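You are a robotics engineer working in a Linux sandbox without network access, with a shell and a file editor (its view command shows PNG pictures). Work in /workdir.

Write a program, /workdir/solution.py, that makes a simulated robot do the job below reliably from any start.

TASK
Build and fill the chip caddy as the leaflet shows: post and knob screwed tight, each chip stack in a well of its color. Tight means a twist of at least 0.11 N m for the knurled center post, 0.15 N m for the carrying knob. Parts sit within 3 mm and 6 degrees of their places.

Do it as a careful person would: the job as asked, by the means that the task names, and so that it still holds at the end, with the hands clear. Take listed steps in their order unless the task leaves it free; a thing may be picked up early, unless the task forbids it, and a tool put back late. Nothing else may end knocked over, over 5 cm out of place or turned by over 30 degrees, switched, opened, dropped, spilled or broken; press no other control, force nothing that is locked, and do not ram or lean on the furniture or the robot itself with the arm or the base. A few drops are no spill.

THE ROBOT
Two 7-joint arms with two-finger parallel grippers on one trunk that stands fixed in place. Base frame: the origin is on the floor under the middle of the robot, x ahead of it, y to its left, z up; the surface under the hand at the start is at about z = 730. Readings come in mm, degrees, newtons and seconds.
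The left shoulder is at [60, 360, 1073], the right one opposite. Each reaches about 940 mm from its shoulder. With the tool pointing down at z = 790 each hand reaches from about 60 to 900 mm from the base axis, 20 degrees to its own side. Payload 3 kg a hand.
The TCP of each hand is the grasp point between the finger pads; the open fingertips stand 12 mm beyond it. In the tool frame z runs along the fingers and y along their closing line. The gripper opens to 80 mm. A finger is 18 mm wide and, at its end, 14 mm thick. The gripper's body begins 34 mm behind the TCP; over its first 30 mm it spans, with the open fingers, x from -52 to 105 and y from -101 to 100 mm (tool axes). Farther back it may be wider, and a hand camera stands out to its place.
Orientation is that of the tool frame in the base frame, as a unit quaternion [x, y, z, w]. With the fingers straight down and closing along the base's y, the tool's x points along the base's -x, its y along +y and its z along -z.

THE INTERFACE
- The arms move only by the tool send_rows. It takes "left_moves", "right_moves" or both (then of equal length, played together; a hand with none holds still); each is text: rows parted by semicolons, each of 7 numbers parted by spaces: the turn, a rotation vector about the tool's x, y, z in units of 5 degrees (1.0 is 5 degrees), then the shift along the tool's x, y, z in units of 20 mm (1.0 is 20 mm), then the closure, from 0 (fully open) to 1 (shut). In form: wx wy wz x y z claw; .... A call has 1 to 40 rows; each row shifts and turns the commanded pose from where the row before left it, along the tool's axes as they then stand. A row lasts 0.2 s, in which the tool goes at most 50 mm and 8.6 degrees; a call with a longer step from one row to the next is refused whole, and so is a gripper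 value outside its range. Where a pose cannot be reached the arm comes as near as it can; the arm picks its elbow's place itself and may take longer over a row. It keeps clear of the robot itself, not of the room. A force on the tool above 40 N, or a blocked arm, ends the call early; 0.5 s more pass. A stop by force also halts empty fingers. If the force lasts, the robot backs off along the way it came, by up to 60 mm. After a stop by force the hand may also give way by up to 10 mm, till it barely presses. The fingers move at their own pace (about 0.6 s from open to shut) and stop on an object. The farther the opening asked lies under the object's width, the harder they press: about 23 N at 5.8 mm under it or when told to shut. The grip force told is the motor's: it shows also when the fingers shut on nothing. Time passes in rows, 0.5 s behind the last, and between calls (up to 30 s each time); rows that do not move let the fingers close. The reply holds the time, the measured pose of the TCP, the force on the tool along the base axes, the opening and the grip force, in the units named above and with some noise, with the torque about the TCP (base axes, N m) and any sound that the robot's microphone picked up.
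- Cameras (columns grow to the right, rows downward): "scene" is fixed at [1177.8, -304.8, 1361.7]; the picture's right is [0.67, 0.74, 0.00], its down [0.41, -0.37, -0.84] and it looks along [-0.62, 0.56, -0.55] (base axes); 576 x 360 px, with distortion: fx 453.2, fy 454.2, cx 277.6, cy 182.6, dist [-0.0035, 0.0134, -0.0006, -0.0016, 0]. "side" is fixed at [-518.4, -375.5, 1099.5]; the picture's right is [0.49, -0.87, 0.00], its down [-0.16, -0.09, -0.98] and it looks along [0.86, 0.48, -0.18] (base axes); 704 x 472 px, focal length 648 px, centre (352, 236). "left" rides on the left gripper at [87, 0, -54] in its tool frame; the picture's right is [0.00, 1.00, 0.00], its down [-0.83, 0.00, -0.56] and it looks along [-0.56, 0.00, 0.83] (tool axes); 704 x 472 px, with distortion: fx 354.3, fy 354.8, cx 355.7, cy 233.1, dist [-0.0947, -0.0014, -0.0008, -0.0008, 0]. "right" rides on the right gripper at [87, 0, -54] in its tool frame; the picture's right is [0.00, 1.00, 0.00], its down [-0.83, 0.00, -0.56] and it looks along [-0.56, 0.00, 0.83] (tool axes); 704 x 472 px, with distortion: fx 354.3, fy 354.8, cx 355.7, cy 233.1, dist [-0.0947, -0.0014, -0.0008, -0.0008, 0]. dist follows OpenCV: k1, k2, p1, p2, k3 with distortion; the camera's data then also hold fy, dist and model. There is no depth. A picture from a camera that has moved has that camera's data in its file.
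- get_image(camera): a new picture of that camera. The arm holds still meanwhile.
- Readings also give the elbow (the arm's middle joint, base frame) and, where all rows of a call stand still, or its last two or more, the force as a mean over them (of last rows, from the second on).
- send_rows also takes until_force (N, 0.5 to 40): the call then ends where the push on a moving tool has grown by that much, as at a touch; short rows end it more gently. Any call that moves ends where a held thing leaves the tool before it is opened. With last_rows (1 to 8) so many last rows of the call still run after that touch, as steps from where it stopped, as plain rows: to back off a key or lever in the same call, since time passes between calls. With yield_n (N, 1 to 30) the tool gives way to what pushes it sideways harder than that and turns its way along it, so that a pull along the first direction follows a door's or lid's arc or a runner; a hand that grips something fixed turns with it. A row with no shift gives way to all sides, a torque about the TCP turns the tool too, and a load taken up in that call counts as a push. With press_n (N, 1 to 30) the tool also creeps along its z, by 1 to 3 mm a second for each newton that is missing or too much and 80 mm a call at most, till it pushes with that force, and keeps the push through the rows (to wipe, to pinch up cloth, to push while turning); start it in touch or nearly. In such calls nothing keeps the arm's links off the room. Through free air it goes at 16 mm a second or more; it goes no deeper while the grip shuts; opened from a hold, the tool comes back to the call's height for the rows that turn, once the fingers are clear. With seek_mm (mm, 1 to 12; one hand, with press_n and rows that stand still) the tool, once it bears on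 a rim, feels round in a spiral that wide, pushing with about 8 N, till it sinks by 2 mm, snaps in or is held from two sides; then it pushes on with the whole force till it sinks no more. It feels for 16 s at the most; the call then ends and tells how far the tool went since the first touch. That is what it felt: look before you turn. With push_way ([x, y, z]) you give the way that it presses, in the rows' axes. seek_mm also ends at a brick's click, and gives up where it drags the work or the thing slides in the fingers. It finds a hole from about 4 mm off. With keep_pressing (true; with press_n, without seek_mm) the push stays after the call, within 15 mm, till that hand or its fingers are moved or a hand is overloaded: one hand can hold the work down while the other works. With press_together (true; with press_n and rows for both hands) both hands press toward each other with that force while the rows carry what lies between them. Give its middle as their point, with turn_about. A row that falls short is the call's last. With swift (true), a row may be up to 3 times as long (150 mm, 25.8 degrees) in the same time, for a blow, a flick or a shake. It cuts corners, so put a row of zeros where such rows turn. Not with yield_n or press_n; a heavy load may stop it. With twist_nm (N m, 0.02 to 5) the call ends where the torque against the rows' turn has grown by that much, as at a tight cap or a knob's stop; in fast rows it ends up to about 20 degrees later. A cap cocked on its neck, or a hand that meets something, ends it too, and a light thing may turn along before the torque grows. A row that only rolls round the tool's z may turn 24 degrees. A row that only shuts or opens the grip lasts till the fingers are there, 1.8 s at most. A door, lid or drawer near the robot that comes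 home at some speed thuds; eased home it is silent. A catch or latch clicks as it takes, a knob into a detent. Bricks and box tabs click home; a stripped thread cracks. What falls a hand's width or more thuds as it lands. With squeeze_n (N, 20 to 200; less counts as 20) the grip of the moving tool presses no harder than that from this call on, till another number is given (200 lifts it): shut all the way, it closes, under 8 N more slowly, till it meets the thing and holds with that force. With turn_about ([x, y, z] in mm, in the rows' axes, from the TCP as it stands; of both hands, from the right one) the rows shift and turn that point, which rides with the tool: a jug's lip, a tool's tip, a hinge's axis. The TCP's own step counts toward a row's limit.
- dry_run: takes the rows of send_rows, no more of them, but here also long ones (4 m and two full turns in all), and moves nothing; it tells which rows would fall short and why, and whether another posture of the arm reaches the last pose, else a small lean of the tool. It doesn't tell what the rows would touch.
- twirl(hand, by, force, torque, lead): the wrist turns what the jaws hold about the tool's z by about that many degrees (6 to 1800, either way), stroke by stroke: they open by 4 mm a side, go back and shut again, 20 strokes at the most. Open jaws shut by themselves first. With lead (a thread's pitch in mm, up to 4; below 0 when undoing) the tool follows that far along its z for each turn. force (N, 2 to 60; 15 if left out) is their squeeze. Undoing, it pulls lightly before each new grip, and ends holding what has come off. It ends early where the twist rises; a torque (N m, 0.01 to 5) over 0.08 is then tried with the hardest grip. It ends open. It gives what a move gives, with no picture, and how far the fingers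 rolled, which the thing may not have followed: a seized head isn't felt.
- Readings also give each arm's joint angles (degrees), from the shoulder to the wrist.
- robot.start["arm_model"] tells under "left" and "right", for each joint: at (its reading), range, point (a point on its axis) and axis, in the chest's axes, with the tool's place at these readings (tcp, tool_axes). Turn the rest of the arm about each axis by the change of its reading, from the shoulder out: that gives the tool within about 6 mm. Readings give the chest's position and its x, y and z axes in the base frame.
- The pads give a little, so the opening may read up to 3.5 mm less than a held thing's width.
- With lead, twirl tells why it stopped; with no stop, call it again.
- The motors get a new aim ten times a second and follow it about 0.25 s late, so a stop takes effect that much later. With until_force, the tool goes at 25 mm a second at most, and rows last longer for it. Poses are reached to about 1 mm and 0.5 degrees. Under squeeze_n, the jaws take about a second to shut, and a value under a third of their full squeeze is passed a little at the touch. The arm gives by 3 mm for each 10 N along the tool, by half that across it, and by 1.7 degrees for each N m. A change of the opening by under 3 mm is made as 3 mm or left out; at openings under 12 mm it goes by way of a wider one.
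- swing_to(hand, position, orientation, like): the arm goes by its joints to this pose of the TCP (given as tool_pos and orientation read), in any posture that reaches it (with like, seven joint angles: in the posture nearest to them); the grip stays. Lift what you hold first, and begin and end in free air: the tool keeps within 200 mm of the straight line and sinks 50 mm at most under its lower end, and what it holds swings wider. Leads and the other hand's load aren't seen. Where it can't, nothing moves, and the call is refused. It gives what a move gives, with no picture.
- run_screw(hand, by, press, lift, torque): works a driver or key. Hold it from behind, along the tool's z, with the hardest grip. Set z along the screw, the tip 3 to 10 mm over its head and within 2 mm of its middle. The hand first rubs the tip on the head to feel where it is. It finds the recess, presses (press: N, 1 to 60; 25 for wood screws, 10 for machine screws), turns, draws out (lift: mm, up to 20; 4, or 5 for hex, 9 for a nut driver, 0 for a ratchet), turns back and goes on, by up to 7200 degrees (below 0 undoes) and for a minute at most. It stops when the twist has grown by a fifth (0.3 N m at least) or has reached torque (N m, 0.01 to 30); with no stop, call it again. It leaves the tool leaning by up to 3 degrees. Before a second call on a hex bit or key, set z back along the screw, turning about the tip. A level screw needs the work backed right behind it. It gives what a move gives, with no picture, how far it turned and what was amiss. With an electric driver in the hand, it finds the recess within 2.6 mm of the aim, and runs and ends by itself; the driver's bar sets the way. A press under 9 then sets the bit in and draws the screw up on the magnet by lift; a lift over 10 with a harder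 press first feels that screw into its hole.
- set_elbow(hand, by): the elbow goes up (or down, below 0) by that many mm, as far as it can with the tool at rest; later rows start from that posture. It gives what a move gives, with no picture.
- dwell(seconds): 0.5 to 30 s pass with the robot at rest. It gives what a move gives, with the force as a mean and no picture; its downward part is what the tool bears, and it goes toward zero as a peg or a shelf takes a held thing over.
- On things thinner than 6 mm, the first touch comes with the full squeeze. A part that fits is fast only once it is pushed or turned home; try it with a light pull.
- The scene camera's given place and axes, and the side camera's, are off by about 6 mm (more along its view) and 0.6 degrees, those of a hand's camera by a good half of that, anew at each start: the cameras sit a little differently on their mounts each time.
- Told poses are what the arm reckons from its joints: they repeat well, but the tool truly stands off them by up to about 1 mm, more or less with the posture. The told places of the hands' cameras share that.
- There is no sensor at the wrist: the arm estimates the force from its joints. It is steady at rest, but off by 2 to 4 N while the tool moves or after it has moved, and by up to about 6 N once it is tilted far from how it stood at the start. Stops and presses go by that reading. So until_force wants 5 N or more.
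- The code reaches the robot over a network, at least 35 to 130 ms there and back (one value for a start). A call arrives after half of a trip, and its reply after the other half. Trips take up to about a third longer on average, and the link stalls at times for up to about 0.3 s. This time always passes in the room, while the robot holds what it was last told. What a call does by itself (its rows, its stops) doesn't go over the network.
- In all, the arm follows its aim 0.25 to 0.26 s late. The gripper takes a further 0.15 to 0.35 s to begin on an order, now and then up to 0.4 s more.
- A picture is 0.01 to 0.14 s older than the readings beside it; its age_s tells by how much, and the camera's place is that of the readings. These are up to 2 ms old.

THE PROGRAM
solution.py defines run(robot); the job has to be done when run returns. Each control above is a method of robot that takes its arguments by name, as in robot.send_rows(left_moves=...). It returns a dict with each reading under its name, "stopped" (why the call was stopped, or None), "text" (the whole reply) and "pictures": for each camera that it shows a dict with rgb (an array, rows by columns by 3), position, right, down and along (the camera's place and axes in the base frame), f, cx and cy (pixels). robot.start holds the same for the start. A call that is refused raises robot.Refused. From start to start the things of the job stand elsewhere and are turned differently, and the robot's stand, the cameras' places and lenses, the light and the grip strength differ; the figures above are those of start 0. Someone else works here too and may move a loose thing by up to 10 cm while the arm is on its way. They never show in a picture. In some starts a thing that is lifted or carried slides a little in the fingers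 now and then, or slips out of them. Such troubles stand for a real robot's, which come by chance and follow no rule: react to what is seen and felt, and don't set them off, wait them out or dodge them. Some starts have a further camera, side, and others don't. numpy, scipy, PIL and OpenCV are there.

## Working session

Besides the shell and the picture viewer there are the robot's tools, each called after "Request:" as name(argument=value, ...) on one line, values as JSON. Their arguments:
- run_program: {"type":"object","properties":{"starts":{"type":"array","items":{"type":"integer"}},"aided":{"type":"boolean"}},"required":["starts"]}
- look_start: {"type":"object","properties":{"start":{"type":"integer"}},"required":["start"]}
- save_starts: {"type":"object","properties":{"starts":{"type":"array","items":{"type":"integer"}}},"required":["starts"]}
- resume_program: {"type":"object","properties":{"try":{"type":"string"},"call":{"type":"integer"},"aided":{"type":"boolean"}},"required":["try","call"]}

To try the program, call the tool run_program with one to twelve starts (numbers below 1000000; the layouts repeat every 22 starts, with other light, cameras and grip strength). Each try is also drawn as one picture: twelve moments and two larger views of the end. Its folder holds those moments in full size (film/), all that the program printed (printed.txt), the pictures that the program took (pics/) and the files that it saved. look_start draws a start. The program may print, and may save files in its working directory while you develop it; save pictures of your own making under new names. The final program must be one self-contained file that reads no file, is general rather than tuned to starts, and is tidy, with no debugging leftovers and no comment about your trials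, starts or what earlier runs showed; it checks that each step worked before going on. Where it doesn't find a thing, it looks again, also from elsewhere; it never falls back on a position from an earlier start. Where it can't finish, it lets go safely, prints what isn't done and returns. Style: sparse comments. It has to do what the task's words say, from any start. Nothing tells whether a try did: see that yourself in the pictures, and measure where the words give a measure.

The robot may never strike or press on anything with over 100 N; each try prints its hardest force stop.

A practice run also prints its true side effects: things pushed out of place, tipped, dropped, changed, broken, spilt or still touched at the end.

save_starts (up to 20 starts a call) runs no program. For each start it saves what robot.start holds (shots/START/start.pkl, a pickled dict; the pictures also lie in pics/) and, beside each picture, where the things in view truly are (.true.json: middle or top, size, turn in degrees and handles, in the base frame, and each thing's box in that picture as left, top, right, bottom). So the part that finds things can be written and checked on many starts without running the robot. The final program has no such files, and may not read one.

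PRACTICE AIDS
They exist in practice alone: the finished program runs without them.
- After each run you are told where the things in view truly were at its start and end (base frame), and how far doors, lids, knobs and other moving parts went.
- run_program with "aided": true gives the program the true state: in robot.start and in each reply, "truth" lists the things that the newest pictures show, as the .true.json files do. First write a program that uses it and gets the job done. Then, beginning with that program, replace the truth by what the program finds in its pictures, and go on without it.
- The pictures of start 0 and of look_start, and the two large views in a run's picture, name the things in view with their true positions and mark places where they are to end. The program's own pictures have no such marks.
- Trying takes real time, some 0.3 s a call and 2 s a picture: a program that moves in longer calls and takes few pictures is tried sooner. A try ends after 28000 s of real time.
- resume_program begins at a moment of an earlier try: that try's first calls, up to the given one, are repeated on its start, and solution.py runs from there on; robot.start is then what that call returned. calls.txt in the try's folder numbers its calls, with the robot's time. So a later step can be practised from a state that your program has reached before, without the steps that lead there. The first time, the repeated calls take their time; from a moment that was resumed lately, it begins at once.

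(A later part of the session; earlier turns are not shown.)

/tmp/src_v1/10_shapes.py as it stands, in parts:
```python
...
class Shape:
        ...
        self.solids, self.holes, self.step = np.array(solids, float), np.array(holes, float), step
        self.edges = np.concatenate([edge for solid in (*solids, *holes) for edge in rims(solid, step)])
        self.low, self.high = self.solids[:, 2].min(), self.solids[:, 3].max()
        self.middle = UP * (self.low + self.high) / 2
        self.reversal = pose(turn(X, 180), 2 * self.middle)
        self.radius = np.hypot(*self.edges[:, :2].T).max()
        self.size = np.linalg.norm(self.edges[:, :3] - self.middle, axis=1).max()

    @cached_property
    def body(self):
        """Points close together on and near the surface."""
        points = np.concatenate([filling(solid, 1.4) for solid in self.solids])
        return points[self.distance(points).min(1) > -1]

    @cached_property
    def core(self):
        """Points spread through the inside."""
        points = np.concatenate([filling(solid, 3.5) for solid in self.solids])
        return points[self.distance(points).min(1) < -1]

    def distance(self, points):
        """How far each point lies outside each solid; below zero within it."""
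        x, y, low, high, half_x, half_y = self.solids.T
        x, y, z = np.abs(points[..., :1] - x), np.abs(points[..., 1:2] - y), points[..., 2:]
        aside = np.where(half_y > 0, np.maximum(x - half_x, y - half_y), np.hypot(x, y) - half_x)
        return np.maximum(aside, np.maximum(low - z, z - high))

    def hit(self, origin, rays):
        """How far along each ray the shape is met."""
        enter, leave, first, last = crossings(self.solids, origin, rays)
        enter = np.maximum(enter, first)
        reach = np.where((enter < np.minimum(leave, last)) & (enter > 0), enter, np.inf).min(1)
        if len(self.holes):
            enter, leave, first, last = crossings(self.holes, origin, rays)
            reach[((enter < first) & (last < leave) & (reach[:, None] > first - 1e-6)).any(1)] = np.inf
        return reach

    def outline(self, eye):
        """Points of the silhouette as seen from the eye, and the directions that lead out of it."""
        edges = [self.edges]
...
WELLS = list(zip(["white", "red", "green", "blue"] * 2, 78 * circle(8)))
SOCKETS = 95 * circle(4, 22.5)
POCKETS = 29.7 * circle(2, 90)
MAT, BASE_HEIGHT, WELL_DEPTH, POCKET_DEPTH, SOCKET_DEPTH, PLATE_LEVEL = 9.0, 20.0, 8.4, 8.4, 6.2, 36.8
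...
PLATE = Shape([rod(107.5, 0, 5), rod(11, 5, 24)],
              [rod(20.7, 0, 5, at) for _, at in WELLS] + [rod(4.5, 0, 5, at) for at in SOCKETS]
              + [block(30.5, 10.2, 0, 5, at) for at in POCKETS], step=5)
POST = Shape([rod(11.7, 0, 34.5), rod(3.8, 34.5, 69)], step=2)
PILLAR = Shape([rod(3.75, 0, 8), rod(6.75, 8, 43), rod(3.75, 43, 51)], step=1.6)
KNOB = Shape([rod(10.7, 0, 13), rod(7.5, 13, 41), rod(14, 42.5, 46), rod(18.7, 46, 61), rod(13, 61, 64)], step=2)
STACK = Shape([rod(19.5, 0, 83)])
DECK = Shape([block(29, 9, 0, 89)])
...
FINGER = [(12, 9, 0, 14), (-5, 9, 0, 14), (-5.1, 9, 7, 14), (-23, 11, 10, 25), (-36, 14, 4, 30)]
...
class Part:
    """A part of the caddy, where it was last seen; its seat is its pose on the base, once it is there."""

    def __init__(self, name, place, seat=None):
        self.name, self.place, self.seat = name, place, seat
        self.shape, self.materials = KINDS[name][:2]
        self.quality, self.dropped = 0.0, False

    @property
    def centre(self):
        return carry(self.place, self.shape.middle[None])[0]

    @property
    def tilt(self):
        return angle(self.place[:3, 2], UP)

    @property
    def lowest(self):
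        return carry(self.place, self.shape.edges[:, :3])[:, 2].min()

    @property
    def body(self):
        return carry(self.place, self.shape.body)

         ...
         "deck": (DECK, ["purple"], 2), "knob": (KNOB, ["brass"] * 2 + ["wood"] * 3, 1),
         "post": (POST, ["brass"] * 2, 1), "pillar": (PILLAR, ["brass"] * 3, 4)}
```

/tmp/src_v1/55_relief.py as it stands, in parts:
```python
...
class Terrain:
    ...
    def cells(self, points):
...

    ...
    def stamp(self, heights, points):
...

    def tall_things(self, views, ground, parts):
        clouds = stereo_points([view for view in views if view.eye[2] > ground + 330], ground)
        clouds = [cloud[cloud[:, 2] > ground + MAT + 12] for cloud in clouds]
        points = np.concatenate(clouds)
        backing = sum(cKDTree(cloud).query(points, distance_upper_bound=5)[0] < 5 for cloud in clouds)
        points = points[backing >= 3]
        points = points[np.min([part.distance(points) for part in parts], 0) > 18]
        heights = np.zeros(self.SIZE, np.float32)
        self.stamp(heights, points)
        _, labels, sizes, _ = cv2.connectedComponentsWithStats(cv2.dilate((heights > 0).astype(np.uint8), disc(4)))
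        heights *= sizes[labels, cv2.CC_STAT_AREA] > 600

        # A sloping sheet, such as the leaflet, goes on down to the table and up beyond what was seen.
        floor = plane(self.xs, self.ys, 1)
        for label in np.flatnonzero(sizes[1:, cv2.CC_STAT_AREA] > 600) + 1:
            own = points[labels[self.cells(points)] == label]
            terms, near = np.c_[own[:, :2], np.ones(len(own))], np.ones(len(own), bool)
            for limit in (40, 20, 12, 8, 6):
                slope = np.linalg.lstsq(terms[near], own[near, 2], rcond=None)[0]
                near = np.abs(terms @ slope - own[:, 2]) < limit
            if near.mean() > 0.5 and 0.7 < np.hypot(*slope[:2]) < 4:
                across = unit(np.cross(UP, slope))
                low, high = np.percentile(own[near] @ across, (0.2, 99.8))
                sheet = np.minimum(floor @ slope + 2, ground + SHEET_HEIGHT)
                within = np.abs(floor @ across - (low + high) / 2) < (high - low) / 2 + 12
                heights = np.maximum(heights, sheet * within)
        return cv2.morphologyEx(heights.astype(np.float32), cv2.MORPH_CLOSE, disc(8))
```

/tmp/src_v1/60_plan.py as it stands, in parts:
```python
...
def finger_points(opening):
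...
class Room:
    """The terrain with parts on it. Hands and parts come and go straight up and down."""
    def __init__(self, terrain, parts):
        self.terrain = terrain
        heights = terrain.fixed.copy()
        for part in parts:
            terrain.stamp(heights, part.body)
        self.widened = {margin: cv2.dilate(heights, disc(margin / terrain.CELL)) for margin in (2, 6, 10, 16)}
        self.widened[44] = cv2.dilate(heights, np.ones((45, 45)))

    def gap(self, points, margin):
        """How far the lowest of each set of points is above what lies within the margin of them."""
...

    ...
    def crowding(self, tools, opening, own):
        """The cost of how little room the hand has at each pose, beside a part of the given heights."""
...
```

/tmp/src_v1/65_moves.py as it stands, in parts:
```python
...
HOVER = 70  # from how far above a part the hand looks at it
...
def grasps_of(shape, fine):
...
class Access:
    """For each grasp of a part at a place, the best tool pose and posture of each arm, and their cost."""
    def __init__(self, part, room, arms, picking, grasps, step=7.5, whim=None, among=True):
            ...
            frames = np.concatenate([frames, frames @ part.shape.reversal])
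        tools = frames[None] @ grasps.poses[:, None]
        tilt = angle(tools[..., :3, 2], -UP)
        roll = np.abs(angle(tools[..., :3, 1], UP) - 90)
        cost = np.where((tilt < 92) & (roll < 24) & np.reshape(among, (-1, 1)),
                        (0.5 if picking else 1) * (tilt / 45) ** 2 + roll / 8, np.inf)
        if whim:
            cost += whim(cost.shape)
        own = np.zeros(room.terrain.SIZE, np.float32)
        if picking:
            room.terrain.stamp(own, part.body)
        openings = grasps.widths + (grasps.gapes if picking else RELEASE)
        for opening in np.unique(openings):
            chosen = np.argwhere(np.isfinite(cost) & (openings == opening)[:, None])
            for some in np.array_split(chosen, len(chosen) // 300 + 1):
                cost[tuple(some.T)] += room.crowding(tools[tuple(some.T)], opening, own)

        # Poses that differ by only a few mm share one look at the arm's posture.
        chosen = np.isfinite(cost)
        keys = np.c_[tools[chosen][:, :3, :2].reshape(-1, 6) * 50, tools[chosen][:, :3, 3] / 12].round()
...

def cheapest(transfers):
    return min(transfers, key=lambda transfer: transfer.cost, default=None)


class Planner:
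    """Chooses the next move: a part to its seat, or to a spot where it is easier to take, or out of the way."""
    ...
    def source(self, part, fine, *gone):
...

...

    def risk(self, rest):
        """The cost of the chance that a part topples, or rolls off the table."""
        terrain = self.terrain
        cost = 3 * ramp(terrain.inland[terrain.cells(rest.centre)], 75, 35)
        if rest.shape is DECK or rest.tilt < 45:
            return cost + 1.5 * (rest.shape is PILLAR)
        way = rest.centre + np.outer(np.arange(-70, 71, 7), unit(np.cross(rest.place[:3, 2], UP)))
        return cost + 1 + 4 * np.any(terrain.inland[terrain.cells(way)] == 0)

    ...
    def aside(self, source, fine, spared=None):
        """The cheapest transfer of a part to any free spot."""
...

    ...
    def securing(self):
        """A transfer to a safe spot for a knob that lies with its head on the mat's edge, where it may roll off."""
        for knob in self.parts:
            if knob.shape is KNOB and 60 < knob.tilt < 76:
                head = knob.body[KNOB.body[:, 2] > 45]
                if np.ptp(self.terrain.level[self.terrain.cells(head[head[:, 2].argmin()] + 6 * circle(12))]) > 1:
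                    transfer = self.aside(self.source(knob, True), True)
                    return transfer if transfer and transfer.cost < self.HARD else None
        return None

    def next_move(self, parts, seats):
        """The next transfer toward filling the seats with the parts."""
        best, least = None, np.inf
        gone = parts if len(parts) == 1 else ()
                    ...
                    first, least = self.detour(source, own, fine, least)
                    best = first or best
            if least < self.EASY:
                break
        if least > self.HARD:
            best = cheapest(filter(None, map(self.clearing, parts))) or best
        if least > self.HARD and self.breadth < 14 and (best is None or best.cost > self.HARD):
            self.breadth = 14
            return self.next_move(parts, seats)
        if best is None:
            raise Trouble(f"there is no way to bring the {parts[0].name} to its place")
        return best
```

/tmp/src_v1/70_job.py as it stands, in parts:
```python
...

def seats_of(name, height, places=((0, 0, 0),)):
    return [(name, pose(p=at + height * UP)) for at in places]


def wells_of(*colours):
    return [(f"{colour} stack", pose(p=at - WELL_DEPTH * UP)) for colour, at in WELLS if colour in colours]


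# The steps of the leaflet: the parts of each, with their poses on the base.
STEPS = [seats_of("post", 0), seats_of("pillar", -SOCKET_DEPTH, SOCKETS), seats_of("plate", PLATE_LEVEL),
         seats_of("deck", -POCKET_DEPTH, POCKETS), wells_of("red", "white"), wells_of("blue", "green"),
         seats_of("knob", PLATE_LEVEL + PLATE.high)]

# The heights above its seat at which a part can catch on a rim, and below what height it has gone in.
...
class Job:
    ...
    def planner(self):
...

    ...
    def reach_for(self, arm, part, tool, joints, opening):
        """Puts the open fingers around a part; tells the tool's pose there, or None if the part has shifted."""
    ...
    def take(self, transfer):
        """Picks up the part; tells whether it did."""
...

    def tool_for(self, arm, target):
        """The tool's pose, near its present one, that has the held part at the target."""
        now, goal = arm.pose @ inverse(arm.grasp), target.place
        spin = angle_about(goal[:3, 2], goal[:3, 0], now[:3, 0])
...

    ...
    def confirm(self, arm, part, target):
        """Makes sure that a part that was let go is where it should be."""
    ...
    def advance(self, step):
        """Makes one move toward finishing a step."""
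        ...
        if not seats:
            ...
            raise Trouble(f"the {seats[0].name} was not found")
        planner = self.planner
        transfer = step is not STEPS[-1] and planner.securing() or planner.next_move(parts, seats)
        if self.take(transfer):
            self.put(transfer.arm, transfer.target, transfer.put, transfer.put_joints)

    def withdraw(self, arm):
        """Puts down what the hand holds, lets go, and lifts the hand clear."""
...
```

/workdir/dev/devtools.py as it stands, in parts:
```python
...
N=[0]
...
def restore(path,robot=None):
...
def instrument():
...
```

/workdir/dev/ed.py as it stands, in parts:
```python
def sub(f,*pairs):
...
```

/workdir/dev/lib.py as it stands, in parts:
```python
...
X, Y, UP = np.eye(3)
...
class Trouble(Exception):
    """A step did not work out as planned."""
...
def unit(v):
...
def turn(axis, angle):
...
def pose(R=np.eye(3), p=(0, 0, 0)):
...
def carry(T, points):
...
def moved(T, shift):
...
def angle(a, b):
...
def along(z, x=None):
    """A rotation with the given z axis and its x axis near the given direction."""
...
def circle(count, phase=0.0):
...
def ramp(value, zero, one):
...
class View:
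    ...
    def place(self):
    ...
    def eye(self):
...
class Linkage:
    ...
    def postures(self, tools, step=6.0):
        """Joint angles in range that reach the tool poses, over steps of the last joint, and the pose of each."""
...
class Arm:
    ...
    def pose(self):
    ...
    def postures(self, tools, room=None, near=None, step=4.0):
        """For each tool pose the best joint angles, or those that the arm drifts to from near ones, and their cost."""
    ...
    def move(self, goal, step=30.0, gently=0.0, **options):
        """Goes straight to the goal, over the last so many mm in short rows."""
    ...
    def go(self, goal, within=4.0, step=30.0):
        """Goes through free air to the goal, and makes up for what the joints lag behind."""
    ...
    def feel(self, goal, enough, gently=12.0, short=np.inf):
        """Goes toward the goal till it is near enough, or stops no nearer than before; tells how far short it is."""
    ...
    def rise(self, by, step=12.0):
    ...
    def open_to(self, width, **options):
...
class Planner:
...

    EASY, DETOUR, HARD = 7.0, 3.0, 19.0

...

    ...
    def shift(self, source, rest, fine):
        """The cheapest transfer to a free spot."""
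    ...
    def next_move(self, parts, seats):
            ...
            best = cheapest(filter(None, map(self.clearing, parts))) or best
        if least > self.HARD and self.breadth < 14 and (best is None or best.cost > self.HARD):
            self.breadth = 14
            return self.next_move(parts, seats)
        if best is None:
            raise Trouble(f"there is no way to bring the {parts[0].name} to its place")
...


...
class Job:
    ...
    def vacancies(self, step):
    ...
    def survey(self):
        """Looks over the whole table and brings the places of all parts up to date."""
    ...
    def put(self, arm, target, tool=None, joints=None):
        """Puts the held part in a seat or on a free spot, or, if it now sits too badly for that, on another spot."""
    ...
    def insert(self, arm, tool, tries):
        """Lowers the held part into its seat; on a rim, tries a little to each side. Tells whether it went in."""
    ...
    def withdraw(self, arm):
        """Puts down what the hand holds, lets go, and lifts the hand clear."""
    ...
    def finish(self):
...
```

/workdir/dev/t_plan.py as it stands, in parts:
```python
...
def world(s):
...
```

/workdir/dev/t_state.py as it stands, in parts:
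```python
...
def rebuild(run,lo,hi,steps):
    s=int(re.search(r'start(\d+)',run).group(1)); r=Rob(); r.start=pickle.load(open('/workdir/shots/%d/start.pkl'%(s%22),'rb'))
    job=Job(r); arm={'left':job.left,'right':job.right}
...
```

```bash
cd /workdir/dev; cat > /tmp/e1.py <<'EOF'
from ed import sub
steps='''def seats_of(name, height, places=((0, 0, 0),)):
    return [(name, pose(p=at + height * UP)) for at in places]


def wells_of(*colours):
    return [(f"{colour} stack", pose(p=at - WELL_DEPTH * UP)) for colour, at in WELLS if colour in colours]


# The steps of the leaflet: the parts of each, with their poses on the base.
STEPS = [seats_of("post", 0), seats_of("pillar", -SOCKET_DEPTH, SOCKETS), seats_of("plate", PLATE_LEVEL),
         seats_of("deck", -POCKET_DEPTH, POCKETS), wells_of("red", "white"), wells_of("blue", "green"),
         seats_of("knob", PLATE_LEVEL + PLATE.high)]
'''
sub('70_job.py',(steps+'\n',''),
('''        planner = self.planner
        transfer = step is not STEPS[-1] and planner.securing() or planner.next_move(parts, seats)
        if self.take(transfer):
''','''        planner = self.planner
        transfer = planner.securing() or planner.next_move(parts, seats)
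        if transfer is None:
            self.shove(planner.nudge(parts))
        elif self.take(transfer):
'''),
('''    def tool_for(self, arm, target):
''','''    def shove(self, nudge):
        """Pushes a part along with the shut fingers."""
        arm, part = nudge.arm, nudge.part
        tool = self.reach_for(arm, part, nudge.tool, nudge.joints, 0)
        if tool is not None:
            arm.feel(moved(tool, nudge.length * nudge.way), 3)
            arm.go(moved(arm.pose, -5 * nudge.way))
            arm.rise(HOVER, 15)
            arm.open_to(80)
            part.place = nudge.target.place
            self.confirm(arm, part, nudge.target)

    def tool_for(self, arm, target):
'''))
sub('10_shapes.py',('''         "post": (POST, ["brass"] * 2, 1), "pillar": (PILLAR, ["brass"] * 3, 4)}
''','''         "post": (POST, ["brass"] * 2, 1), "pillar": (PILLAR, ["brass"] * 3, 4)}


'''+steps))
sub('65_moves.py',
('''def cheapest(transfers):
    return min(transfers, key=lambda transfer: transfer.cost, default=None)
''','''Nudge = namedtuple("Nudge", "cost arm part target tool joints way length")


def cheapest(moves):
    return min(moves, key=lambda move: move.cost, default=None)
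'''),
('''    def risk(self, rest):
        """The cost of the chance that a part topples, or rolls off the table."""
        terrain = self.terrain
        cost = 3 * ramp(terrain.inland[terrain.cells(rest.centre)], 75, 35)
''','''    @cached_property
    def filled(self):
        """The room that the caddy will leave when it is full."""
        base = self.parts[0]
        return Room(self.terrain, [base, *(Part(name, base.place @ seat) for step in STEPS for name, seat in step)])

    def hemming(self, part):
        """How badly, from 0 to 1, the growing caddy will be in the way of the hand that is to take a part."""
        if part.shape not in (STACK, DECK, KNOB) or np.linalg.norm(part.centre - self.parts[0].centre) > 205:
            return 0
        return ramp(Access(part, self.filled, self.arms, True, grasps_of(part.shape, True), 15).cost, 10, 16)

    def teeters(self, part):
        """Whether this is a knob that lies with its head on the mat's edge."""
        if part.shape is not KNOB or not 60 < part.tilt < 76:
            return False
        head = part.body[KNOB.body[:, 2] > 45]
        return np.ptp(self.terrain.level[self.terrain.cells(head[head[:, 2].argmin()] + 6 * circle(12))]) > 1

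    def risk(self, rest):
        """The cost of the chance that a part topples, rolls off the table, or gets hemmed in."""
        terrain = self.terrain
        cost = 3 * ramp(terrain.inland[terrain.cells(rest.centre)], 75, 35) + 8 * self.hemming(rest)
'''),
('''        """A transfer to a safe spot for a knob that lies with its head on the mat's edge, where it may roll off."""
        for knob in self.parts:
            if knob.shape is KNOB and 60 < knob.tilt < 76:
                head = knob.body[KNOB.body[:, 2] > 45]
                if np.ptp(self.terrain.level[self.terrain.cells(head[head[:, 2].argmin()] + 6 * circle(12))]) > 1:
                    transfer = self.aside(self.source(knob, True), True)
                    return transfer if transfer and transfer.cost < self.HARD else None
        return None

    def next_move(self, parts, seats):
        """The next transfer toward filling the seats with the parts."""
''','''        """A transfer to a safer spot for a part that may roll off, or get hemmed in, if it stays where it is."""
        for part in self.parts:
            if part.seat is None and (self.teeters(part) or self.hemming(part) > 0.6):
                transfer = self.aside(self.source(part, True), True)
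                if transfer and transfer.cost < self.HARD and self.hemming(transfer.target) < 0.3:
                    return transfer
        return None

    def nudges(self, part, way):
        """Ways to push a lying part so far along that the hand has more room to take it."""
        room, fingers = self.room(part), finger_points(0)
        tools = pose(np.concatenate([turn(way, np.arange(-60.0, 61, 10)) @ along(-UP, np.cross(side * way, UP))
                                     for side in (1, -1)]))
        tips = part.centre + (np.min((part.body - part.centre) @ way) - 27) * way
        tools[:, :3, 3] = tips - FINGER[0][0] * tools[:, :3, 2]
        tools[:, 2, 3] += max(part.centre[2] - 9, part.lowest + 4) - carry(tools, fingers)[..., 2].min(1)
        cost = room.crowding(tools, 0, self.terrain.heights_of([part])) + (angle(tools[:, :3, 2], -UP) / 45) ** 2
        for length in range(25, 131, 15):
            rest = Part(part.name, moved(part.place, (length - 10) * way))
            core = carry(rest.place, part.shape.core)
            if np.mean(room.gap(core[:, None], 2) < 0) > 0.03:
                return
            ends = moved(tools, length * way)
            cost = np.maximum(cost, room.crowding(ends, 0, self.terrain.heights_of([])))
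            onward = min(self.source(rest, True, part).cost, 30 - length / 50) + self.risk(rest) + length / 50
            for arm in self.arms:
                joints, strain = arm.postures(tools, room)
                total = cost + strain + arm.postures(ends, room, joints)[1] + onward
                k = total.argmin()
                if np.isfinite(total[k]):
                    yield Nudge(total[k], arm, part, rest, tools[k], joints[k], way, length)

    def nudge(self, parts):
        """The best push for one of the parts, which the hands cannot take from where they are."""
        best = cheapest(nudge for part in parts if part.tilt > 45 for side in (1, -1)
                        for nudge in self.nudges(part, side * unit(part.place[:3, 2] * (1, 1, 0))))
        if best is None:
            raise Trouble(f"there is no way to bring the {parts[0].name} to its place")
        return best

    def next_move(self, parts, seats):
        """The next transfer toward filling the seats with the parts, if there is one."""
'''),
('''        if best is None:
            raise Trouble(f"there is no way to bring the {parts[0].name} to its place")
        return best
@@''' if False else '''            return self.next_move(parts, seats)
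        if best is None:
            raise Trouble(f"there is no way to bring the {parts[0].name} to its place")
        return best''','''            return self.next_move(parts, seats)
        return best'''),
('''        own = np.zeros(room.terrain.SIZE, np.float32)
        if picking:
            room.terrain.stamp(own, part.body)
''','''        own = room.terrain.heights_of([part] if picking else [])
'''))
sub('60_plan.py',('''        heights = terrain.fixed.copy()
        for part in parts:
            terrain.stamp(heights, part.body)
''','''        heights = np.maximum(terrain.fixed, terrain.heights_of(parts))
'''))
sub('55_relief.py',('''    def tall_things(self, views, ground, parts):
''','''    def heights_of(self, parts):
        heights = np.zeros(self.SIZE, np.float32)
        for part in parts:
            self.stamp(heights, part.body)
        return heights

    def tall_things(self, views, ground, parts):
'''))
EOF
python3 -c "exec(open('/tmp/e1.py').read())" && cd .. && python3 dev/build.py && cat > dev/t_hem.py <<'EOF'
from t_plan import *
for s in range(22,44):
    parts,ter,arms=world(s); parts[0].seat=np.eye(4); P=Planner(ter,parts,arms,0); t=time.time()
    out=[(p.name,int(np.linalg.norm(p.centre-parts[0].centre)),int(p.tilt),round(float(P.hemming(p)),2)) for p in parts[1:] if p.shape in (STACK,DECK,KNOB) and np.linalg.norm(p.centre-parts[0].centre)<205]
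    print(s,out,'%.1fs'%(time.time()-t),flush=True)
EOF
cd dev; export OMP_NUM_THREADS=1; python3 t_hem.py
```

```text
22 [('red stack', 187, 0, 0.0), ('green stack', 165, 0, 0.0), ('blue stack', 174, 0, 0.0), ('deck', 190, 0, 0.0), ('knob', 195, 88, 0.09)] 1.9s
23 [('red stack', 186, 0, 0.0), ('green stack', 165, 0, 0.0), ('blue stack', 174, 0, 0.0)] 1.5s
24 [('red stack', 187, 0, 0.0), ('green stack', 166, 0, 0.0), ('blue stack', 174, 0, 0.0), ('deck', 190, 0, 0.0)] 1.4s
25 [('red stack', 187, 0, 0.0), ('green stack', 166, 0, 0.0), ('blue stack', 174, 0, 0.0), ('deck', 190, 0, 0.0)] 1.5s
26 [('red stack', 187, 0, 0.0), ('green stack', 165, 0, 0.0), ('blue stack', 174, 0, 0.0), ('deck', 190, 0, 0.0)] 1.7s
27 [('red stack', 186, 0, 0.0), ('green stack', 165, 0, 0.0), ('blue stack', 174, 0, 0.0), ('deck', 190, 0, 0.0)] 1.5s
28 [('red stack', 187, 0, 0.0), ('green stack', 166, 0, 0.0), ('blue stack', 174, 0, 0.0), ('deck', 190, 0, 0.0)] 1.6s
29 [('red stack', 186, 0, 0.0), ('green stack', 165, 0, 0.0), ('blue stack', 174, 0, 0.0)] 1.2s
30 [('red stack', 186, 0, 0.0), ('green stack', 165, 0, 0.0), ('blue stack', 174, 0, 0.0), ('deck', 189, 0, 0.0)] 1.4s
31 [('red stack', 186, 0, 0.0), ('green stack', 165, 0, 0.0), ('blue stack', 174, 0, 0.0), ('deck', 190, 0, 0.0)] 1.5s
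32 [('red stack', 187, 0, 0.0), ('green stack', 166, 0, 0.0), ('blue stack', 174, 0, 0.0), ('deck', 190, 0, 0.0)] 1.3s
33 [('red stack', 186, 0, 0.0), ('green stack', 165, 0, 0.0), ('blue stack', 174, 0, 0.0), ('deck', 190, 0, 0.0)] 1.5s
34 [('green stack', 165, 0, 0.0), ('blue stack', 174, 0, 0.0), ('deck', 190, 0, 0.0)] 1.0s
35 [('red stack', 186, 0, 0.0), ('green stack', 165, 0, 0.0), ('blue stack', 174, 0, 0.0)] 1.5s
36 [('green stack', 190, 0, 0.0), ('blue stack', 174, 0, 0.0)] 0.9s
37 [('red stack', 186, 0, 0.0), ('green stack', 165, 0, 0.0), ('blue stack', 174, 0, 0.0)] 1.5s
38 [('red stack', 187, 0, 0.0), ('green stack', 165, 0, 0.0), ('blue stack', 174, 0, 0.0), ('deck', 190, 0, 0.0), ('knob', 190, 88, 0.0)] 1.7s
39 [('red stack', 187, 0, 0.0), ('green stack', 166, 0, 0.0), ('blue stack', 174, 0, 0.0)] 1.5s
40 [('red stack', 187, 0, 0.0), ('white stack', 198, 0, 0.0), ('deck', 190, 0, 0.0), ('knob', 177, 92, 0.0)] 1.2s
41 [('green stack', 166, 0, 0.0)] 0.5s
42 [('red stack', 187, 0, 0.0), ('blue stack', 173, 0, 0.0), ('deck', 190, 0, 0.0)] 1.1s
43 [('green stack', 165, 0, 0.0), ('blue stack', 174, 0, 0.0), ('deck', 190, 0, 0.0)] 1.1s
```

```bash
cd /workdir/dev; python3 - <<'EOF'
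from ed import sub
sub('10_shapes.py',('''    @property
    def lowest(self):
''','''    @property
    def lying(self):
        return 45 < self.tilt < 135

    @property
    def lowest(self):
'''))
sub('65_moves.py',('''        if part.shape not in (STACK, DECK, KNOB) or np.linalg.norm(part.centre - self.parts[0].centre) > 205:
''','''        if not part.lying or part.shape in (POST, PILLAR) or np.linalg.norm(part.centre - self.parts[0].centre) > 205:
'''),('for part in parts if part.tilt > 45 for side','for part in parts if part.lying for side'))
EOF
cd ..; python3 dev/build.py; cat > dev/t_nudge.py <<'EOF'
from t_plan import *
from multiprocessing import Pool
def one(a):
    s,name,upto=a
    parts,ter,arms=world(s); T=parts[0].place; base=parts[0]; base.seat=np.eye(4)
    seated=[base]+[Part(n,T@l,l) for st in STEPS[:upto] for n,l in st]; rng=np.random.default_rng(s); out=[]
    seats=[Part(n,T@l,l) for n,l in STEPS[upto] if n==name]
    n=0
    while n<5:
        d=rng.uniform(120,165); az=rng.uniform(0,360); p=Part(name,pose(turn(UP,rng.uniform(0,360))@turn(X,88 if name=='knob' else 90)))
        spot=T[:3,3]+d*np.array([np.cos(np.radians(az)),np.sin(np.radians(az)),0]); spot[2]=ter.level[ter.cells(spot)]
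        p.place=moved(p.place,spot-(*p.centre[:2],p.lowest))
        if np.hypot(*(p.body-T[:3,3])[:,:2].T).min()<108 or ter.room[ter.cells(p.body)].min()<1: continue
        n+=1; line='%d %s d%.0f az%.0f:'%(s,name,d,az); t0=time.time()
        for k in range(6):
            P=Planner(ter,seated+[p],arms,0)
            x=P.securing(); kind='sec'
            if not x: x=P.next_move([p],seats); kind='mv'
            if x is None:
                try: x=P.nudge([p])
                except Trouble: line+=' FAIL'; break
                line+=' nudge%d(c%.0f t%.0f)'%(x.length,x.cost,angle(x.tool[:3,2],-UP))
            else: line+=' %s(c%.0f)'%(kind,x.cost)
            p.place=x.target.place
            if x.target.seat is not None: line+=' DONE'; break
        print(line,'%.0fs'%(time.time()-t0),flush=True)
for r in Pool(2).imap(one,[(32,'knob',6),(26,'blue stack',5),(27,'deck',3),(38,'knob',6),(40,'green stack',5),(30,'red stack',4)]): pass
EOF
cd dev; export OMP_NUM_THREADS=1; timeout 570 python3 t_nudge.py
```

```text
32 knob d164 az242: mv(c4) DONE 1s
26 blue stack d152 az293: mv(c6) DONE 1s
32 knob d136 az213: nudge85(c6 t30) mv(c3) DONE 7s
26 blue stack d163 az187: mv(c7) DONE 11s
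32 knob d162 az239: mv(c4) mv(c4) DONE 8s
32 knob d154 az291: sec(c15) mv(c4) DONE 2s
32 knob d165 az179: mv(c5) DONE 1s
27 deck d155 az216: nudge130(c7 t20) mv(c6) DONE 3s
27 deck d156 az195: mv(c9) DONE 7s
26 blue stack d136 az264: nudge55(c8 t30) mv(c10) DONE 19s
26 blue stack d161 az205: mv(c6) DONE 1s
27 deck d144 az198: nudge100(c7 t20) mv(c7) DONE 6s
26 blue stack d129 az180: nudge100(c11 t30) mv(c6) DONE 12s
27 deck d156 az202: nudge70(c8 t10) mv(c8) mv(c1) DONE 11s
27 deck d162 az300: mv(c9) DONE 8s
38 knob d158 az179: nudge55(c22 t20) mv(c7) mv(c2) DONE 16s
38 knob d153 az241: mv(c3) mv(c3) DONE 9s
40 green stack d137 az191: nudge70(c10 t40) mv(c11) DONE 23s
40 green stack d162 az211: mv(c6) DONE 1s
38 knob d148 az229: nudge100(c8 t30) mv(c4) mv(c3) DONE 16s
40 green stack d165 az295: mv(c8) DONE 10s
40 green stack d141 az245: mv(c11) DONE 2s
38 knob d133 az36: nudge25(c46 t30) FAIL 9s
38 knob d161 az294: mv(c4) mv(c2) DONE 9s
30 red stack d147 az282: mv(c6) DONE 1s
40 green stack d149 az208: nudge85(c8 t30) mv(c6) DONE 14s
30 red stack d155 az220: mv(c6) DONE 1s
30 red stack d158 az200: mv(c6) DONE 1s
30 red stack d135 az298: nudge100(c9 t20) mv(c5) DONE 12s
30 red stack d164 az217: mv(c4) DONE 1s
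```

Request:
save_starts(starts=[202])

```text
shots/202: start.pkl, pics/000_scene.true.json, pics/000_right.true.json, pics/000_left.true.json, pics/000_side.true.json
```

```bash
cd /workdir; ls runs | tail -8; sed -n '780,792p' runs/045_start202/calls.txt | cut -c1-150; cat runs/045_start202/printed.txt | tail -12
```

```text
043_start114
044_start114
045_start200
045_start201
045_start202
045_start203
045_start204
045_start205
780 1381.1 s get_image
781 1383.4 s swing_to
782 1383.5 s get_image
783 1389.2 s swing_to
784 1389.2 s get_image
785 1390.5 s swing_to
786 1390.6 s get_image
787 1408.5 s swing_to
788 1410.0 s swing_to
789 1410.1 s get_image
790 1411.3 s swing_to
791 1411.3 s get_image
792 1412.6 s swing_to
The post is tight at 0.25 N m.
Setback: the hand met something on its way to the pillar.
Setback: the blue stack slipped out of the hand.
Setback: there is no way to bring the knob to its place.
Setback: the hand met something on its way to the knob.
Setback: there is no way to bring the knob to its place.
Setback: there is no way to bring the knob to its place.
Setback: there is no way to bring the knob to its place.
Not done: knob
```

```bash
cd /workdir/dev; export OMP_NUM_THREADS=1; sed -i "s#'/workdir/shots/%d/start.pkl'%(s%22)#'/workdir/shots/%d/start.pkl'%(s if os.path.exists('/workdir/shots/%d'%s) else s%22)#" t_state.py; python3 t_state.py 045_start202 738 786 6; cat > /tmp/q2.py <<'EOF'
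import sys; sys.path.insert(0,'/workdir/dev')
from load import *
from lib import *
import devtools as D, t_plan
job=D.restore('/tmp/state.pkl'); P=job.planner; k=[p for p in job.parts if p.shape is KNOB][0]
print(P.hemming(k),P.securing(),P.next_move([k],job.vacancies(STEPS[-1])))
n=P.nudge([k]); print(n.cost,n.arm.side,n.way,n.length,n.tool[:3],n.target.centre,job.base.centre)
EOF
python3 /tmp/q2.py
cat > /workdir/solution.py <<'F'
import sys; sys.path.insert(0,'/workdir/dev')
import lib, devtools as D
from lib import *
def run(robot):
    D.instrument()
    job=D.restore('/tmp/state.pkl',robot); D.MAXSET[0]=3; D.N[0]=786
    try: job.finish()
    except D.Stop: print('stopped')
F
```

```text
base [584.9 193.  755.3] [0. 0. 1.] 0.005383870281691068 0.0
knob [523.6  48.9 754.7] [ 0.7 -0.7  0.2] 79.49025706350137 0.6950918532445363
17
1.0 None <lib.Transfer object at 0x7f992056ff00>
7.224429171402588 left [ 0.7 -0.7  0. ] 40 [[  0.6   0.7   0.5 476.1]
 [  0.5  -0.7   0.4  87. ]
 [  0.6  -0.   -0.8 760.7]] [544.4  27.3 754.7] [584.9 193.  755.3]
```

```bash
cd /workdir/dev; export OMP_NUM_THREADS=1; python3 - <<'EOF'
from ed import sub
s=open('/workdir/src/65_moves.py').read()
a=s.index('    def nudges(self, part, way):'); b=s.index('    def next_move(self')
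sub('65_moves.py',(s[a:b],'''    def nudges(self, part, side):
        """Ways to push a lying part toward one of its ends, so that the hand has more room to take it."""
        terrain, room, way = self.terrain, self.room(part), side * unit(part.place[:3, 2] * (1, 1, 0))
        leans, tips = turn(way, np.arange(-60.0, 61, 10)), part.centre - (np.ptp(part.body @ way) / 2 + 27) * way
        R = np.concatenate([leans @ along(-UP, np.cross(way, z)) for z in (UP, -UP)])
        tools = pose(R, tips - FINGER[0][0] * R[:, :, 2])
        tools[:, 2, 3] += max(part.centre[2] - 9, part.lowest + 4) - carry(tools, finger_points(0))[..., 2].min(1)
        crowding = room.crowding(tools, 0, terrain.heights_of([part]))
        for length in range(25, 131, 15):
            rest, ends = Part(part.name, moved(part.place, (length - 10) * way)), moved(tools, length * way)
            core = carry(rest.place, part.shape.core)
            if np.mean((room.gap(core[:, None], 2) < 0) | (terrain.litter[terrain.cells(core)] > 6)) > 0.03:
                return
            crowding = np.maximum(crowding, room.crowding(ends, 0, terrain.heights_of([])))
            onward = min(self.source(rest, True, part).cost, 30 - length / 25) + self.risk(rest) + length / 50
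            for arm in self.arms:
                joints, strain = arm.postures(tools, room)
                cost = crowding + (angle(R[:, :, 2], -UP) / 45) ** 2 + strain + arm.postures(ends, room, joints)[1]
                k = cost.argmin()
                if np.isfinite(cost[k]):
                    yield Nudge(self.NUDGE + cost[k] + onward, arm, part, rest, tools[k], joints[k], way, length)

'''),
('''        """The next transfer toward filling the seats with the parts, if there is one."""''','''        """The next transfer, or nudge, toward filling the seats with the parts."""'''),
('''        if least > self.HARD and self.breadth < 14 and (best is None or best.cost > self.HARD):
            self.breadth = 14
            return self.next_move(parts, seats)
        return best''','''        if least > self.HARD and (best is None or best.cost > self.HARD):
            if self.breadth < 14:
                self.breadth = 14
                return self.next_move(parts, seats)
            nudges = (nudge for part in parts if part.lying for side in (1, -1) for nudge in self.nudges(part, side))
            best = cheapest(filter(None, (best, *nudges)))
        if best is None:
            raise Trouble(f"there is no way to bring the {parts[0].name} to its place")
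        return best'''),
('    EASY, DETOUR, HARD = 7.0, 3.0, 19.0','    EASY, DETOUR, NUDGE, HARD = 7.0, 3.0, 14.0, 19.0'))
sub('70_job.py',('''        transfer = planner.securing() or planner.next_move(parts, seats)
        if transfer is None:
            self.shove(planner.nudge(parts))
        elif self.take(transfer):
            self.put(transfer.arm, transfer.target, transfer.put, transfer.put_joints)
''','''        move = planner.securing() or planner.next_move(parts, seats)
        if isinstance(move, Nudge):
            self.shove(move)
        elif self.take(move):
            self.put(move.arm, move.target, move.put, move.put_joints)
'''))
EOF
cd ..; python3 dev/build.py; cat > /tmp/q2.py <<'EOF'
import sys; sys.path.insert(0,'/workdir/dev')
from load import *
from lib import *
import devtools as D, t_plan
job=D.restore('/tmp/state.pkl'); P=job.planner; k=[p for p in job.parts if p.shape is KNOB][0]
n=P.next_move([k],job.vacancies(STEPS[-1])); print(n.cost,n.arm.side,n.way,n.length,n.tool[:3],n.target.centre,job.base.centre)
EOF
python3 /tmp/q2.py; cat solution.py
```

```text
22.012593266750656 left [ 0.7 -0.7  0. ] 40 [[  0.6   0.7   0.5 475.9]
 [  0.5  -0.7   0.4  87.1]
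 [  0.6  -0.   -0.8 760.7]] [544.4  27.3 754.7] [584.9 193.  755.3]
import sys; sys.path.insert(0,'/workdir/dev')
import lib, devtools as D
from lib import *
def run(robot):
    D.instrument()
    job=D.restore('/tmp/state.pkl',robot); D.MAXSET[0]=3; D.N[0]=786
    try: job.finish()
    except D.Stop: print('stopped')
```

Request:
resume_program(try="045_start202", call=786)

```text
start 202: the program ran to its end; ended at 1514 s after 90 calls; force stops 0; side effects: none; picture: runs/047_start202/film.png
truly, at the start (base frame, mm): caddy base middle [583.0, 196.0, 755.0], turned 0.0 degrees; brass pillar middle [545.0, -42.0, 764.0], turned -65.0 degrees; brass pillar middle [691.0, -59.0, 739.0], turned 80.0 degrees; brass pillar middle [863.0, -1.0, 755.0], turned -57.0 degrees; brass pillar middle [581.0, 24.0, 764.0], turned -101.0 degrees; guide plate middle [366.0, 66.0, 751.0], turned 0.0 degrees; white chip stack middle [819.0, 214.0, 780.0], turned 0.0 degrees; red chip stack middle [745.0, 285.0, 780.0], turned 47.0 degrees; green chip stack middle [796.0, 56.0, 780.0], turned -41.0 degrees; blue chip stack middle [746.0, 141.0, 780.0], turned 141.0 degrees; white chip stack middle [746.0, -6.0, 780.0], turned -176.0 degrees; red chip stack middle [917.0, 132.0, 750.0], turned 85.0 degrees; green chip stack middle [746.0, 213.0, 780.0], turned -78.0 degrees; blue chip stack middle [828.0, 304.0, 780.0], turned 128.0 degrees; purple card deck middle [307.0, 258.0, 783.0], turned 0.0 degrees; purple card deck middle [405.0, 259.0, 783.0], turned 0.0 degrees
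truly, at the end (base frame, mm): caddy base middle [544.0, 194.0, 755.0], turned -8.0 degrees; brass pillar middle [542.0, 277.0, 776.0], turned -65.0 degrees; brass pillar middle [475.0, 139.0, 764.0], turned 95.0 degrees; brass pillar middle [628.0, 109.0, 764.0], turned 168.0 degrees; brass pillar middle [669.0, 236.0, 764.0], turned -71.0 degrees; guide plate middle [357.0, 58.0, 751.0], turned 0.0 degrees; white chip stack middle [509.0, 186.0, 802.0], turned 15.0 degrees; red chip stack middle [682.0, 287.0, 759.0], turned 127.0 degrees; green chip stack middle [580.0, 269.0, 802.0], turned 78.0 degrees; blue chip stack middle [693.0, 123.0, 759.0], turned 67.0 degrees; white chip stack middle [704.0, 196.0, 759.0], turned 92.0 degrees; red chip stack middle [527.0, 134.0, 802.0], turned -70.0 degrees; green chip stack middle [817.0, 242.0, 758.0], turned -67.0 degrees; blue chip stack middle [526.0, 243.0, 802.0], turned 24.0 degrees; purple card deck middle [588.0, 163.0, 805.0], turned 5.0 degrees; purple card deck middle [583.0, 222.0, 805.0], turned -175.0 degrees
Setback: the knob is no longer where it was.
Setback: the base was not found.
Setback: the base was not found.
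Setback: the base was not found.
stopped
```

```bash
cd /workdir; cat > solution.py <<'F'
import sys; sys.path.insert(0,'/workdir/dev')
import lib, devtools as D
from lib import *
def trial(job,name,rng):
    base=job.base; T=base.place; ter=job.terrain
    for _ in range(60):
        part=[p for p in job.parts if p.name.endswith(name)]; part=part[rng.integers(len(part))]
        d=rng.uniform(130,142) if name!='deck' else rng.uniform(143,150); az=rng.uniform(170,300)
        p=Part(part.name,pose(turn(UP,az+rng.uniform(-12,12)+180*rng.integers(2))@turn(X,80 if name=='knob' else 90)))
        spot=T[:3,3]+d*np.array([np.cos(np.radians(az)),np.sin(np.radians(az)),0]); spot[2]=ter.level[ter.cells(spot)]
        p.place=moved(p.place,spot-(*p.centre[:2],p.lowest))
        if np.hypot(*(p.body-T[:3,3])[:,:2].T).min()<112 or ter.room[ter.cells(p.body)].min()<2: continue
        if min(np.linalg.norm(o.centre-p.centre) for o in job.parts[1:] if o is not part)<70: continue
        P=job.planner; t=P.shift(P.source(part,True),p,True)
        if np.isfinite(t.cost) and t.cost<30: break
    else: D.log('NO SPOT',name); return
    if not job.take(t): return
    job.put(t.arm,t.target,t.put,t.put_joints)
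    for k in range(3):
        fake=[Part(n,T@l,l) for st in STEPS[:-1] for n,l in st]
        P=Planner(ter,job.parts+fake,job.arms,0); c=P.source(part,True).cost
        D.log('COST',name,c,'dist',np.linalg.norm((part.centre-T[:3,3])[:2]))
        if c<14 and k: return
        n=cheapest(x for s in(1,-1) for x in P.nudges(part,s))
        if n is None: D.log('NO NUDGE'); return
        D.log('NUDGE',n.cost,n.arm.side,n.length,'tilt',angle(n.tool[:3,2],-UP),part.centre,n.target.centre)
        job.shove(n)
def run(robot):
    D.instrument(); job=Job(robot); job.survey(); rng=np.random.default_rng(int(abs(job.base.centre[0])*100))
    for name in ('knob','stack','deck'):
        try: trial(job,name,rng)
        except Trouble as e:
            D.log('TROUBLE',e)
            for a in job.arms: job.withdraw(a)
            job.survey()
F
```

```text
(no output)
```

Request:
run_program(starts=[32,38])

```text
start 32: the program ran to its end; ended at 183 s after 92 calls; force stops 0; side effects: none; picture: runs/048_start32/film.png
truly, at the start (base frame, mm): caddy base middle [588.0, 205.0, 755.0], turned 0.0 degrees; brass pillar middle [713.0, 20.0, 764.0], turned 108.0 degrees; brass pillar middle [607.0, 33.0, 764.0], turned 104.0 degrees; brass pillar middle [638.0, -62.0, 737.0], turned -10.0 degrees; brass pillar middle [508.0, -44.0, 755.0], turned 21.0 degrees; guide plate middle [370.0, 77.0, 751.0], turned 0.0 degrees; white chip stack middle [824.0, 221.0, 780.0], turned 0.0 degrees; red chip stack middle [751.0, 293.0, 780.0], turned 47.0 degrees; green chip stack middle [824.0, 77.0, 780.0], turned 94.0 degrees; blue chip stack middle [751.0, 149.0, 780.0], turned 141.0 degrees; white chip stack middle [751.0, 77.0, 780.0], turned -172.0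 degrees; red chip stack middle [849.0, 159.0, 780.0], turned -85.0 degrees; green chip stack middle [751.0, 221.0, 780.0], turned -78.0 degrees; blue chip stack middle [824.0, 293.0, 780.0], turned -31.0 degrees; purple card deck middle [362.0, 229.0, 783.0], turned 13.0 degrees; purple card deck middle [411.0, 270.0, 783.0], turned 0.0 degrees
truly, at the end (base frame, mm): caddy base middle [588.0, 205.0, 755.0], turned 0.0 degrees; brass pillar middle [713.0, 20.0, 764.0], turned 108.0 degrees; brass pillar middle [607.0, 33.0, 764.0], turned 104.0 degrees; brass pillar middle [638.0, -62.0, 737.0], turned -10.0 degrees; brass pillar middle [508.0, -44.0, 755.0], turned 21.0 degrees; guide plate middle [370.0, 77.0, 751.0], turned 0.0 degrees; white chip stack middle [824.0, 221.0, 780.0], turned 0.0 degrees; red chip stack middle [751.0, 293.0, 780.0], turned 47.0 degrees; green chip stack middle [824.0, 77.0, 780.0], turned 94.0 degrees; blue chip stack middle [751.0, 149.0, 780.0], turned 141.0 degrees; white chip stack middle [751.0, 77.0, 780.0], turned -172.0 degrees; red chip stack middle [849.0, 159.0, 780.0], turned -85.0 degrees; green chip stack middle [751.0, 221.0, 780.0], turned -78.0 degrees; blue chip stack middle [824.0, 293.0, 780.0], turned -31.0 degrees; purple card deck middle [362.0, 229.0, 783.0], turned 13.0 degrees; purple card deck middle [411.0, 270.0, 783.0], turned 0.0 degrees

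start 38: the program ran to its end; ended at 172 s after 92 calls; force stops 0; side effects: none; picture: runs/048_start38/film.png
truly, at the start (base frame, mm): caddy base middle [588.0, 305.0, 755.0], turned 0.0 degrees; brass pillar middle [533.0, 131.0, 764.0], turned -163.0 degrees; brass pillar middle [750.0, 108.0, 764.0], turned -162.0 degrees; brass pillar middle [747.0, 38.0, 737.0], turned -180.0 degrees; brass pillar middle [540.0, 75.0, 764.0], turned -110.0 degrees; guide plate middle [370.0, 177.0, 751.0], turned 0.0 degrees; white chip stack middle [824.0, 321.0, 780.0], turned 0.0 degrees; red chip stack middle [751.0, 393.0, 780.0], turned 47.0 degrees; green chip stack middle [824.0, 177.0, 780.0], turned 94.0 degrees; blue chip stack middle [751.0, 249.0, 780.0], turned 141.0 degrees; white chip stack middle [751.0, 177.0, 780.0], turned -172.0 degrees; red chip stack middle [824.0, 249.0, 780.0], turned -125.0 degrees; green chip stack middle [751.0, 321.0, 780.0], turned -78.0 degrees; blue chip stack middle [847.0, 385.0, 780.0], turned -52.0 degrees; purple card deck middle [347.0, 402.0, 783.0], turned 178.0 degrees; purple card deck middle [411.0, 370.0, 783.0], turned 0.0 degrees
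truly, at the end (base frame, mm): caddy base middle [588.0, 305.0, 755.0], turned 0.0 degrees; brass pillar middle [533.0, 131.0, 764.0], turned -163.0 degrees; brass pillar middle [750.0, 108.0, 764.0], turned -162.0 degrees; brass pillar middle [747.0, 38.0, 737.0], turned -180.0 degrees; brass pillar middle [540.0, 75.0, 764.0], turned -110.0 degrees; guide plate middle [370.0, 177.0, 751.0], turned 0.0 degrees; white chip stack middle [824.0, 321.0, 780.0], turned 0.0 degrees; red chip stack middle [751.0, 393.0, 780.0], turned 47.0 degrees; green chip stack middle [824.0, 177.0, 780.0], turned 94.0 degrees; blue chip stack middle [751.0, 249.0, 780.0], turned 141.0 degrees; white chip stack middle [719.0, 152.0, 780.0], turned -172.0 degrees; red chip stack middle [824.0, 249.0, 780.0], turned -125.0 degrees; green chip stack middle [751.0, 321.0, 780.0], turned -78.0 degrees; blue chip stack middle [847.0, 385.0, 780.0], turned -52.0 degrees; purple card deck middle [347.0, 402.0, 783.0], turned 178.0 degrees; purple card deck middle [411.0, 370.0, 783.0], turned 0.0 degrees
```

```bash
cd /workdir; grep -v "^ [0-9]" runs/048_start32/log.txt | tail -20; tail -5 runs/048_start32/log.txt | cut -c1-200;  grep -v "^ [0-9]" runs/048_start38/log.txt | tail
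```

```text
   seated post False q0.11 col0.09 c=[588.3 204.8 803.4] tilt4.6 moved=[0.5 0.4 9.6] 4.6deg err=
SURVEY 50 missing [] seated 1
TAKE knob [814.5 -52.2 751.7] tilt69 right cost22.2 lean76 h27 tilts 10/4 -> spot [456.5 165.2 755.4]
   there knob True q0.78 col0.71 c=[815.5 -51.8 751.4] tilt69.8 moved=[ 1.   0.4 -0.2] 0.6deg err=
   load knob True q0.93 col0.48 c=[816.3 -51.6 786.4] tilt69.9 moved=[-0.  -0.4  0. ] 0.1deg err=
   load knob True q0.76 col0.44 c=[456.3 164.5 780. ] tilt80.3 moved=[ 0.3 -0.1  0.5] 0.3deg err=
   touch 1.3
   there knob True q0.72 col0.71 c=[458.4 164.8 755.4] tilt80.3 moved=[ 1.6 -0.7 -1.3] 10.7deg err=
COST knob inf dist 135.32422877701947
NUDGE 54.683371206225104 left 25 tilt 29.999999999999993 [458.4 164.8 755.4] [450.7 177.7 755.4]
   there knob True q0.73 col0.72 c=[458.6 164.7 755.6] tilt79.7 moved=[ 0.2 -0.1  0.2] 0.7deg err=
   there knob True q0.72 col0.71 c=[452.  175.  755.4] tilt80.3 moved=[ 1.3 -2.7  0. ] 0.4deg err=
COST knob inf dist 138.96614437585467
NUDGE 56.896296873375654 right 25 tilt 29.999999999999993 [452.  175.  755.4] [444.2 187.8 755.4]
   there knob True q0.70 col0.73 c=[453.7 175.8 755.5] tilt80.5 moved=[1.7 0.8 0. ] 0.1deg err=
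   there knob True q0.66 col0.73 c=[447.6 185.2 755.7] tilt81.4 moved=[ 3.3 -2.7  0.3] 1.2deg err=
COST knob inf dist 141.56953427072673
NO NUDGE
NO SPOT stack
NO SPOT deck
   there knob True q0.66 col0.73 c=[447.6 185.2 755.7] tilt81.4 moved=[ 3.3 -2.7  0.3] 1.2deg err=
COST knob inf dist 141.56953427072673
NO NUDGE
NO SPOT stack
NO SPOT deck
TAKE white stack [750.7 175.9 781.2] tilt0 left cost21.0 lean70 h64 tilts 70/25 -> spot [490.2 203.7 759.2]
   there white stack True q0.81 col0.18 c=[750.7 175.5 781.2] tilt0.0 moved=[ 0.  -0.4  0. ] 0.0deg err=
   load white stack True q0.80 col0.22 c=[753.1 175.7 816. ] tilt4.9 moved=[2.9 0.1 0.4] 5.0deg err=
   load white stack True q0.92 col0.03 c=[492.  203.6 779.1] tilt84.0 moved=[-0.2 -0.5 -1.7] 1.7deg err=
   load white stack True q0.95 col0.86 c=[728.3 154.1 803.9] tilt0.5 moved=[ 0.1 -1.1 -1.1] 0.4deg err=
   touch 1.0
   there white stack True q0.94 col0.05 c=[722.8 153.  783.2] tilt7.1 moved=[-5.7 -3.3  1. ] 6.8deg err=
COST stack 1.0655547144695305 dist 202.45870777956645
NO NUDGE
NO SPOT deck
```

```bash
cd /workdir/dev; export OMP_NUM_THREADS=1; cat > /tmp/q3.py <<'EOF'
import sys; sys.path.insert(0,'/workdir/dev')
from t_plan import *
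for s in range(22,44):
    parts,ter,arms=world(s); parts[0].seat=np.eye(4); P=Planner(ter,parts,arms,0); o=[]
    for p in parts[1:]:
        if p.lying and p.shape in (STACK,DECK,KNOB):
            ns=[x for k in(1,-1) for x in P.nudges(p,k)]
            o.append((p.name,p.centre.round().tolist(),max([x.length for x in ns],default=0)))
    print(s,o,flush=True)
EOF
python3 /tmp/q3.py
```

```text
22 [('knob', [670.0, 77.0, 758.0], 25)]
23 [('knob', [836.0, -39.0, 752.0], 25)]
24 [('white stack', [609.0, -150.0, 750.0], 130)]
25 [('white stack', [762.0, -104.0, 750.0], 40), ('knob', [864.0, -10.0, 752.0], 0)]
26 [('red stack', [917.0, 133.0, 750.0], 0), ('knob', [831.0, -62.0, 751.0], 40)]
27 [('knob', [860.0, 129.0, 750.0], 0)]
28 [('knob', [807.0, 20.0, 756.0], 0)]
29 [('knob', [765.0, -18.0, 756.0], 130)]
30 [('knob', [741.0, 16.0, 751.0], 0)]
31 [('blue stack', [918.0, 364.0, 749.0], 0)]
32 [('knob', [814.0, -52.0, 751.0], 25)]
33 [('blue stack', [925.0, 312.0, 749.0], 0), ('knob', [857.0, -45.0, 751.0], 40)]
34 [('knob', [736.0, 8.0, 756.0], 0)]
35 [('knob', [805.0, -3.0, 756.0], 0)]
36 [('white stack', [915.0, 223.0, 763.0], 0), ('knob', [522.0, -44.0, 749.0], 130)]
37 [('green stack', [691.0, -107.0, 750.0], 130), ('blue stack', [857.0, 383.0, 750.0], 0), ('deck', [279.0, 385.0, 740.0], 0), ('knob', [867.0, 57.0, 752.0], 0)]
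38 [('knob', [612.0, 115.0, 757.0], 85)]
39 [('blue stack', [928.0, 376.0, 749.0], 0), ('deck', [308.0, 402.0, 745.0], 0), ('knob', [832.0, 6.0, 751.0], 25)]
40 [('green stack', [675.0, -149.0, 750.0], 130), ('knob', [578.0, -22.0, 760.0], 25)]
41 [('blue stack', [636.0, -102.0, 750.0], 130), ('deck', [319.0, 348.0, 746.0], 0), ('knob', [810.0, -16.0, 756.0], 25)]
42 [('white stack', [747.0, 0.0, 751.0], 40)]
43 [('blue stack', [931.0, 308.0, 750.0], 0), ('white stack', [790.0, -106.0, 750.0], 40), ('knob', [875.0, 0.0, 751.0], 0)]
```

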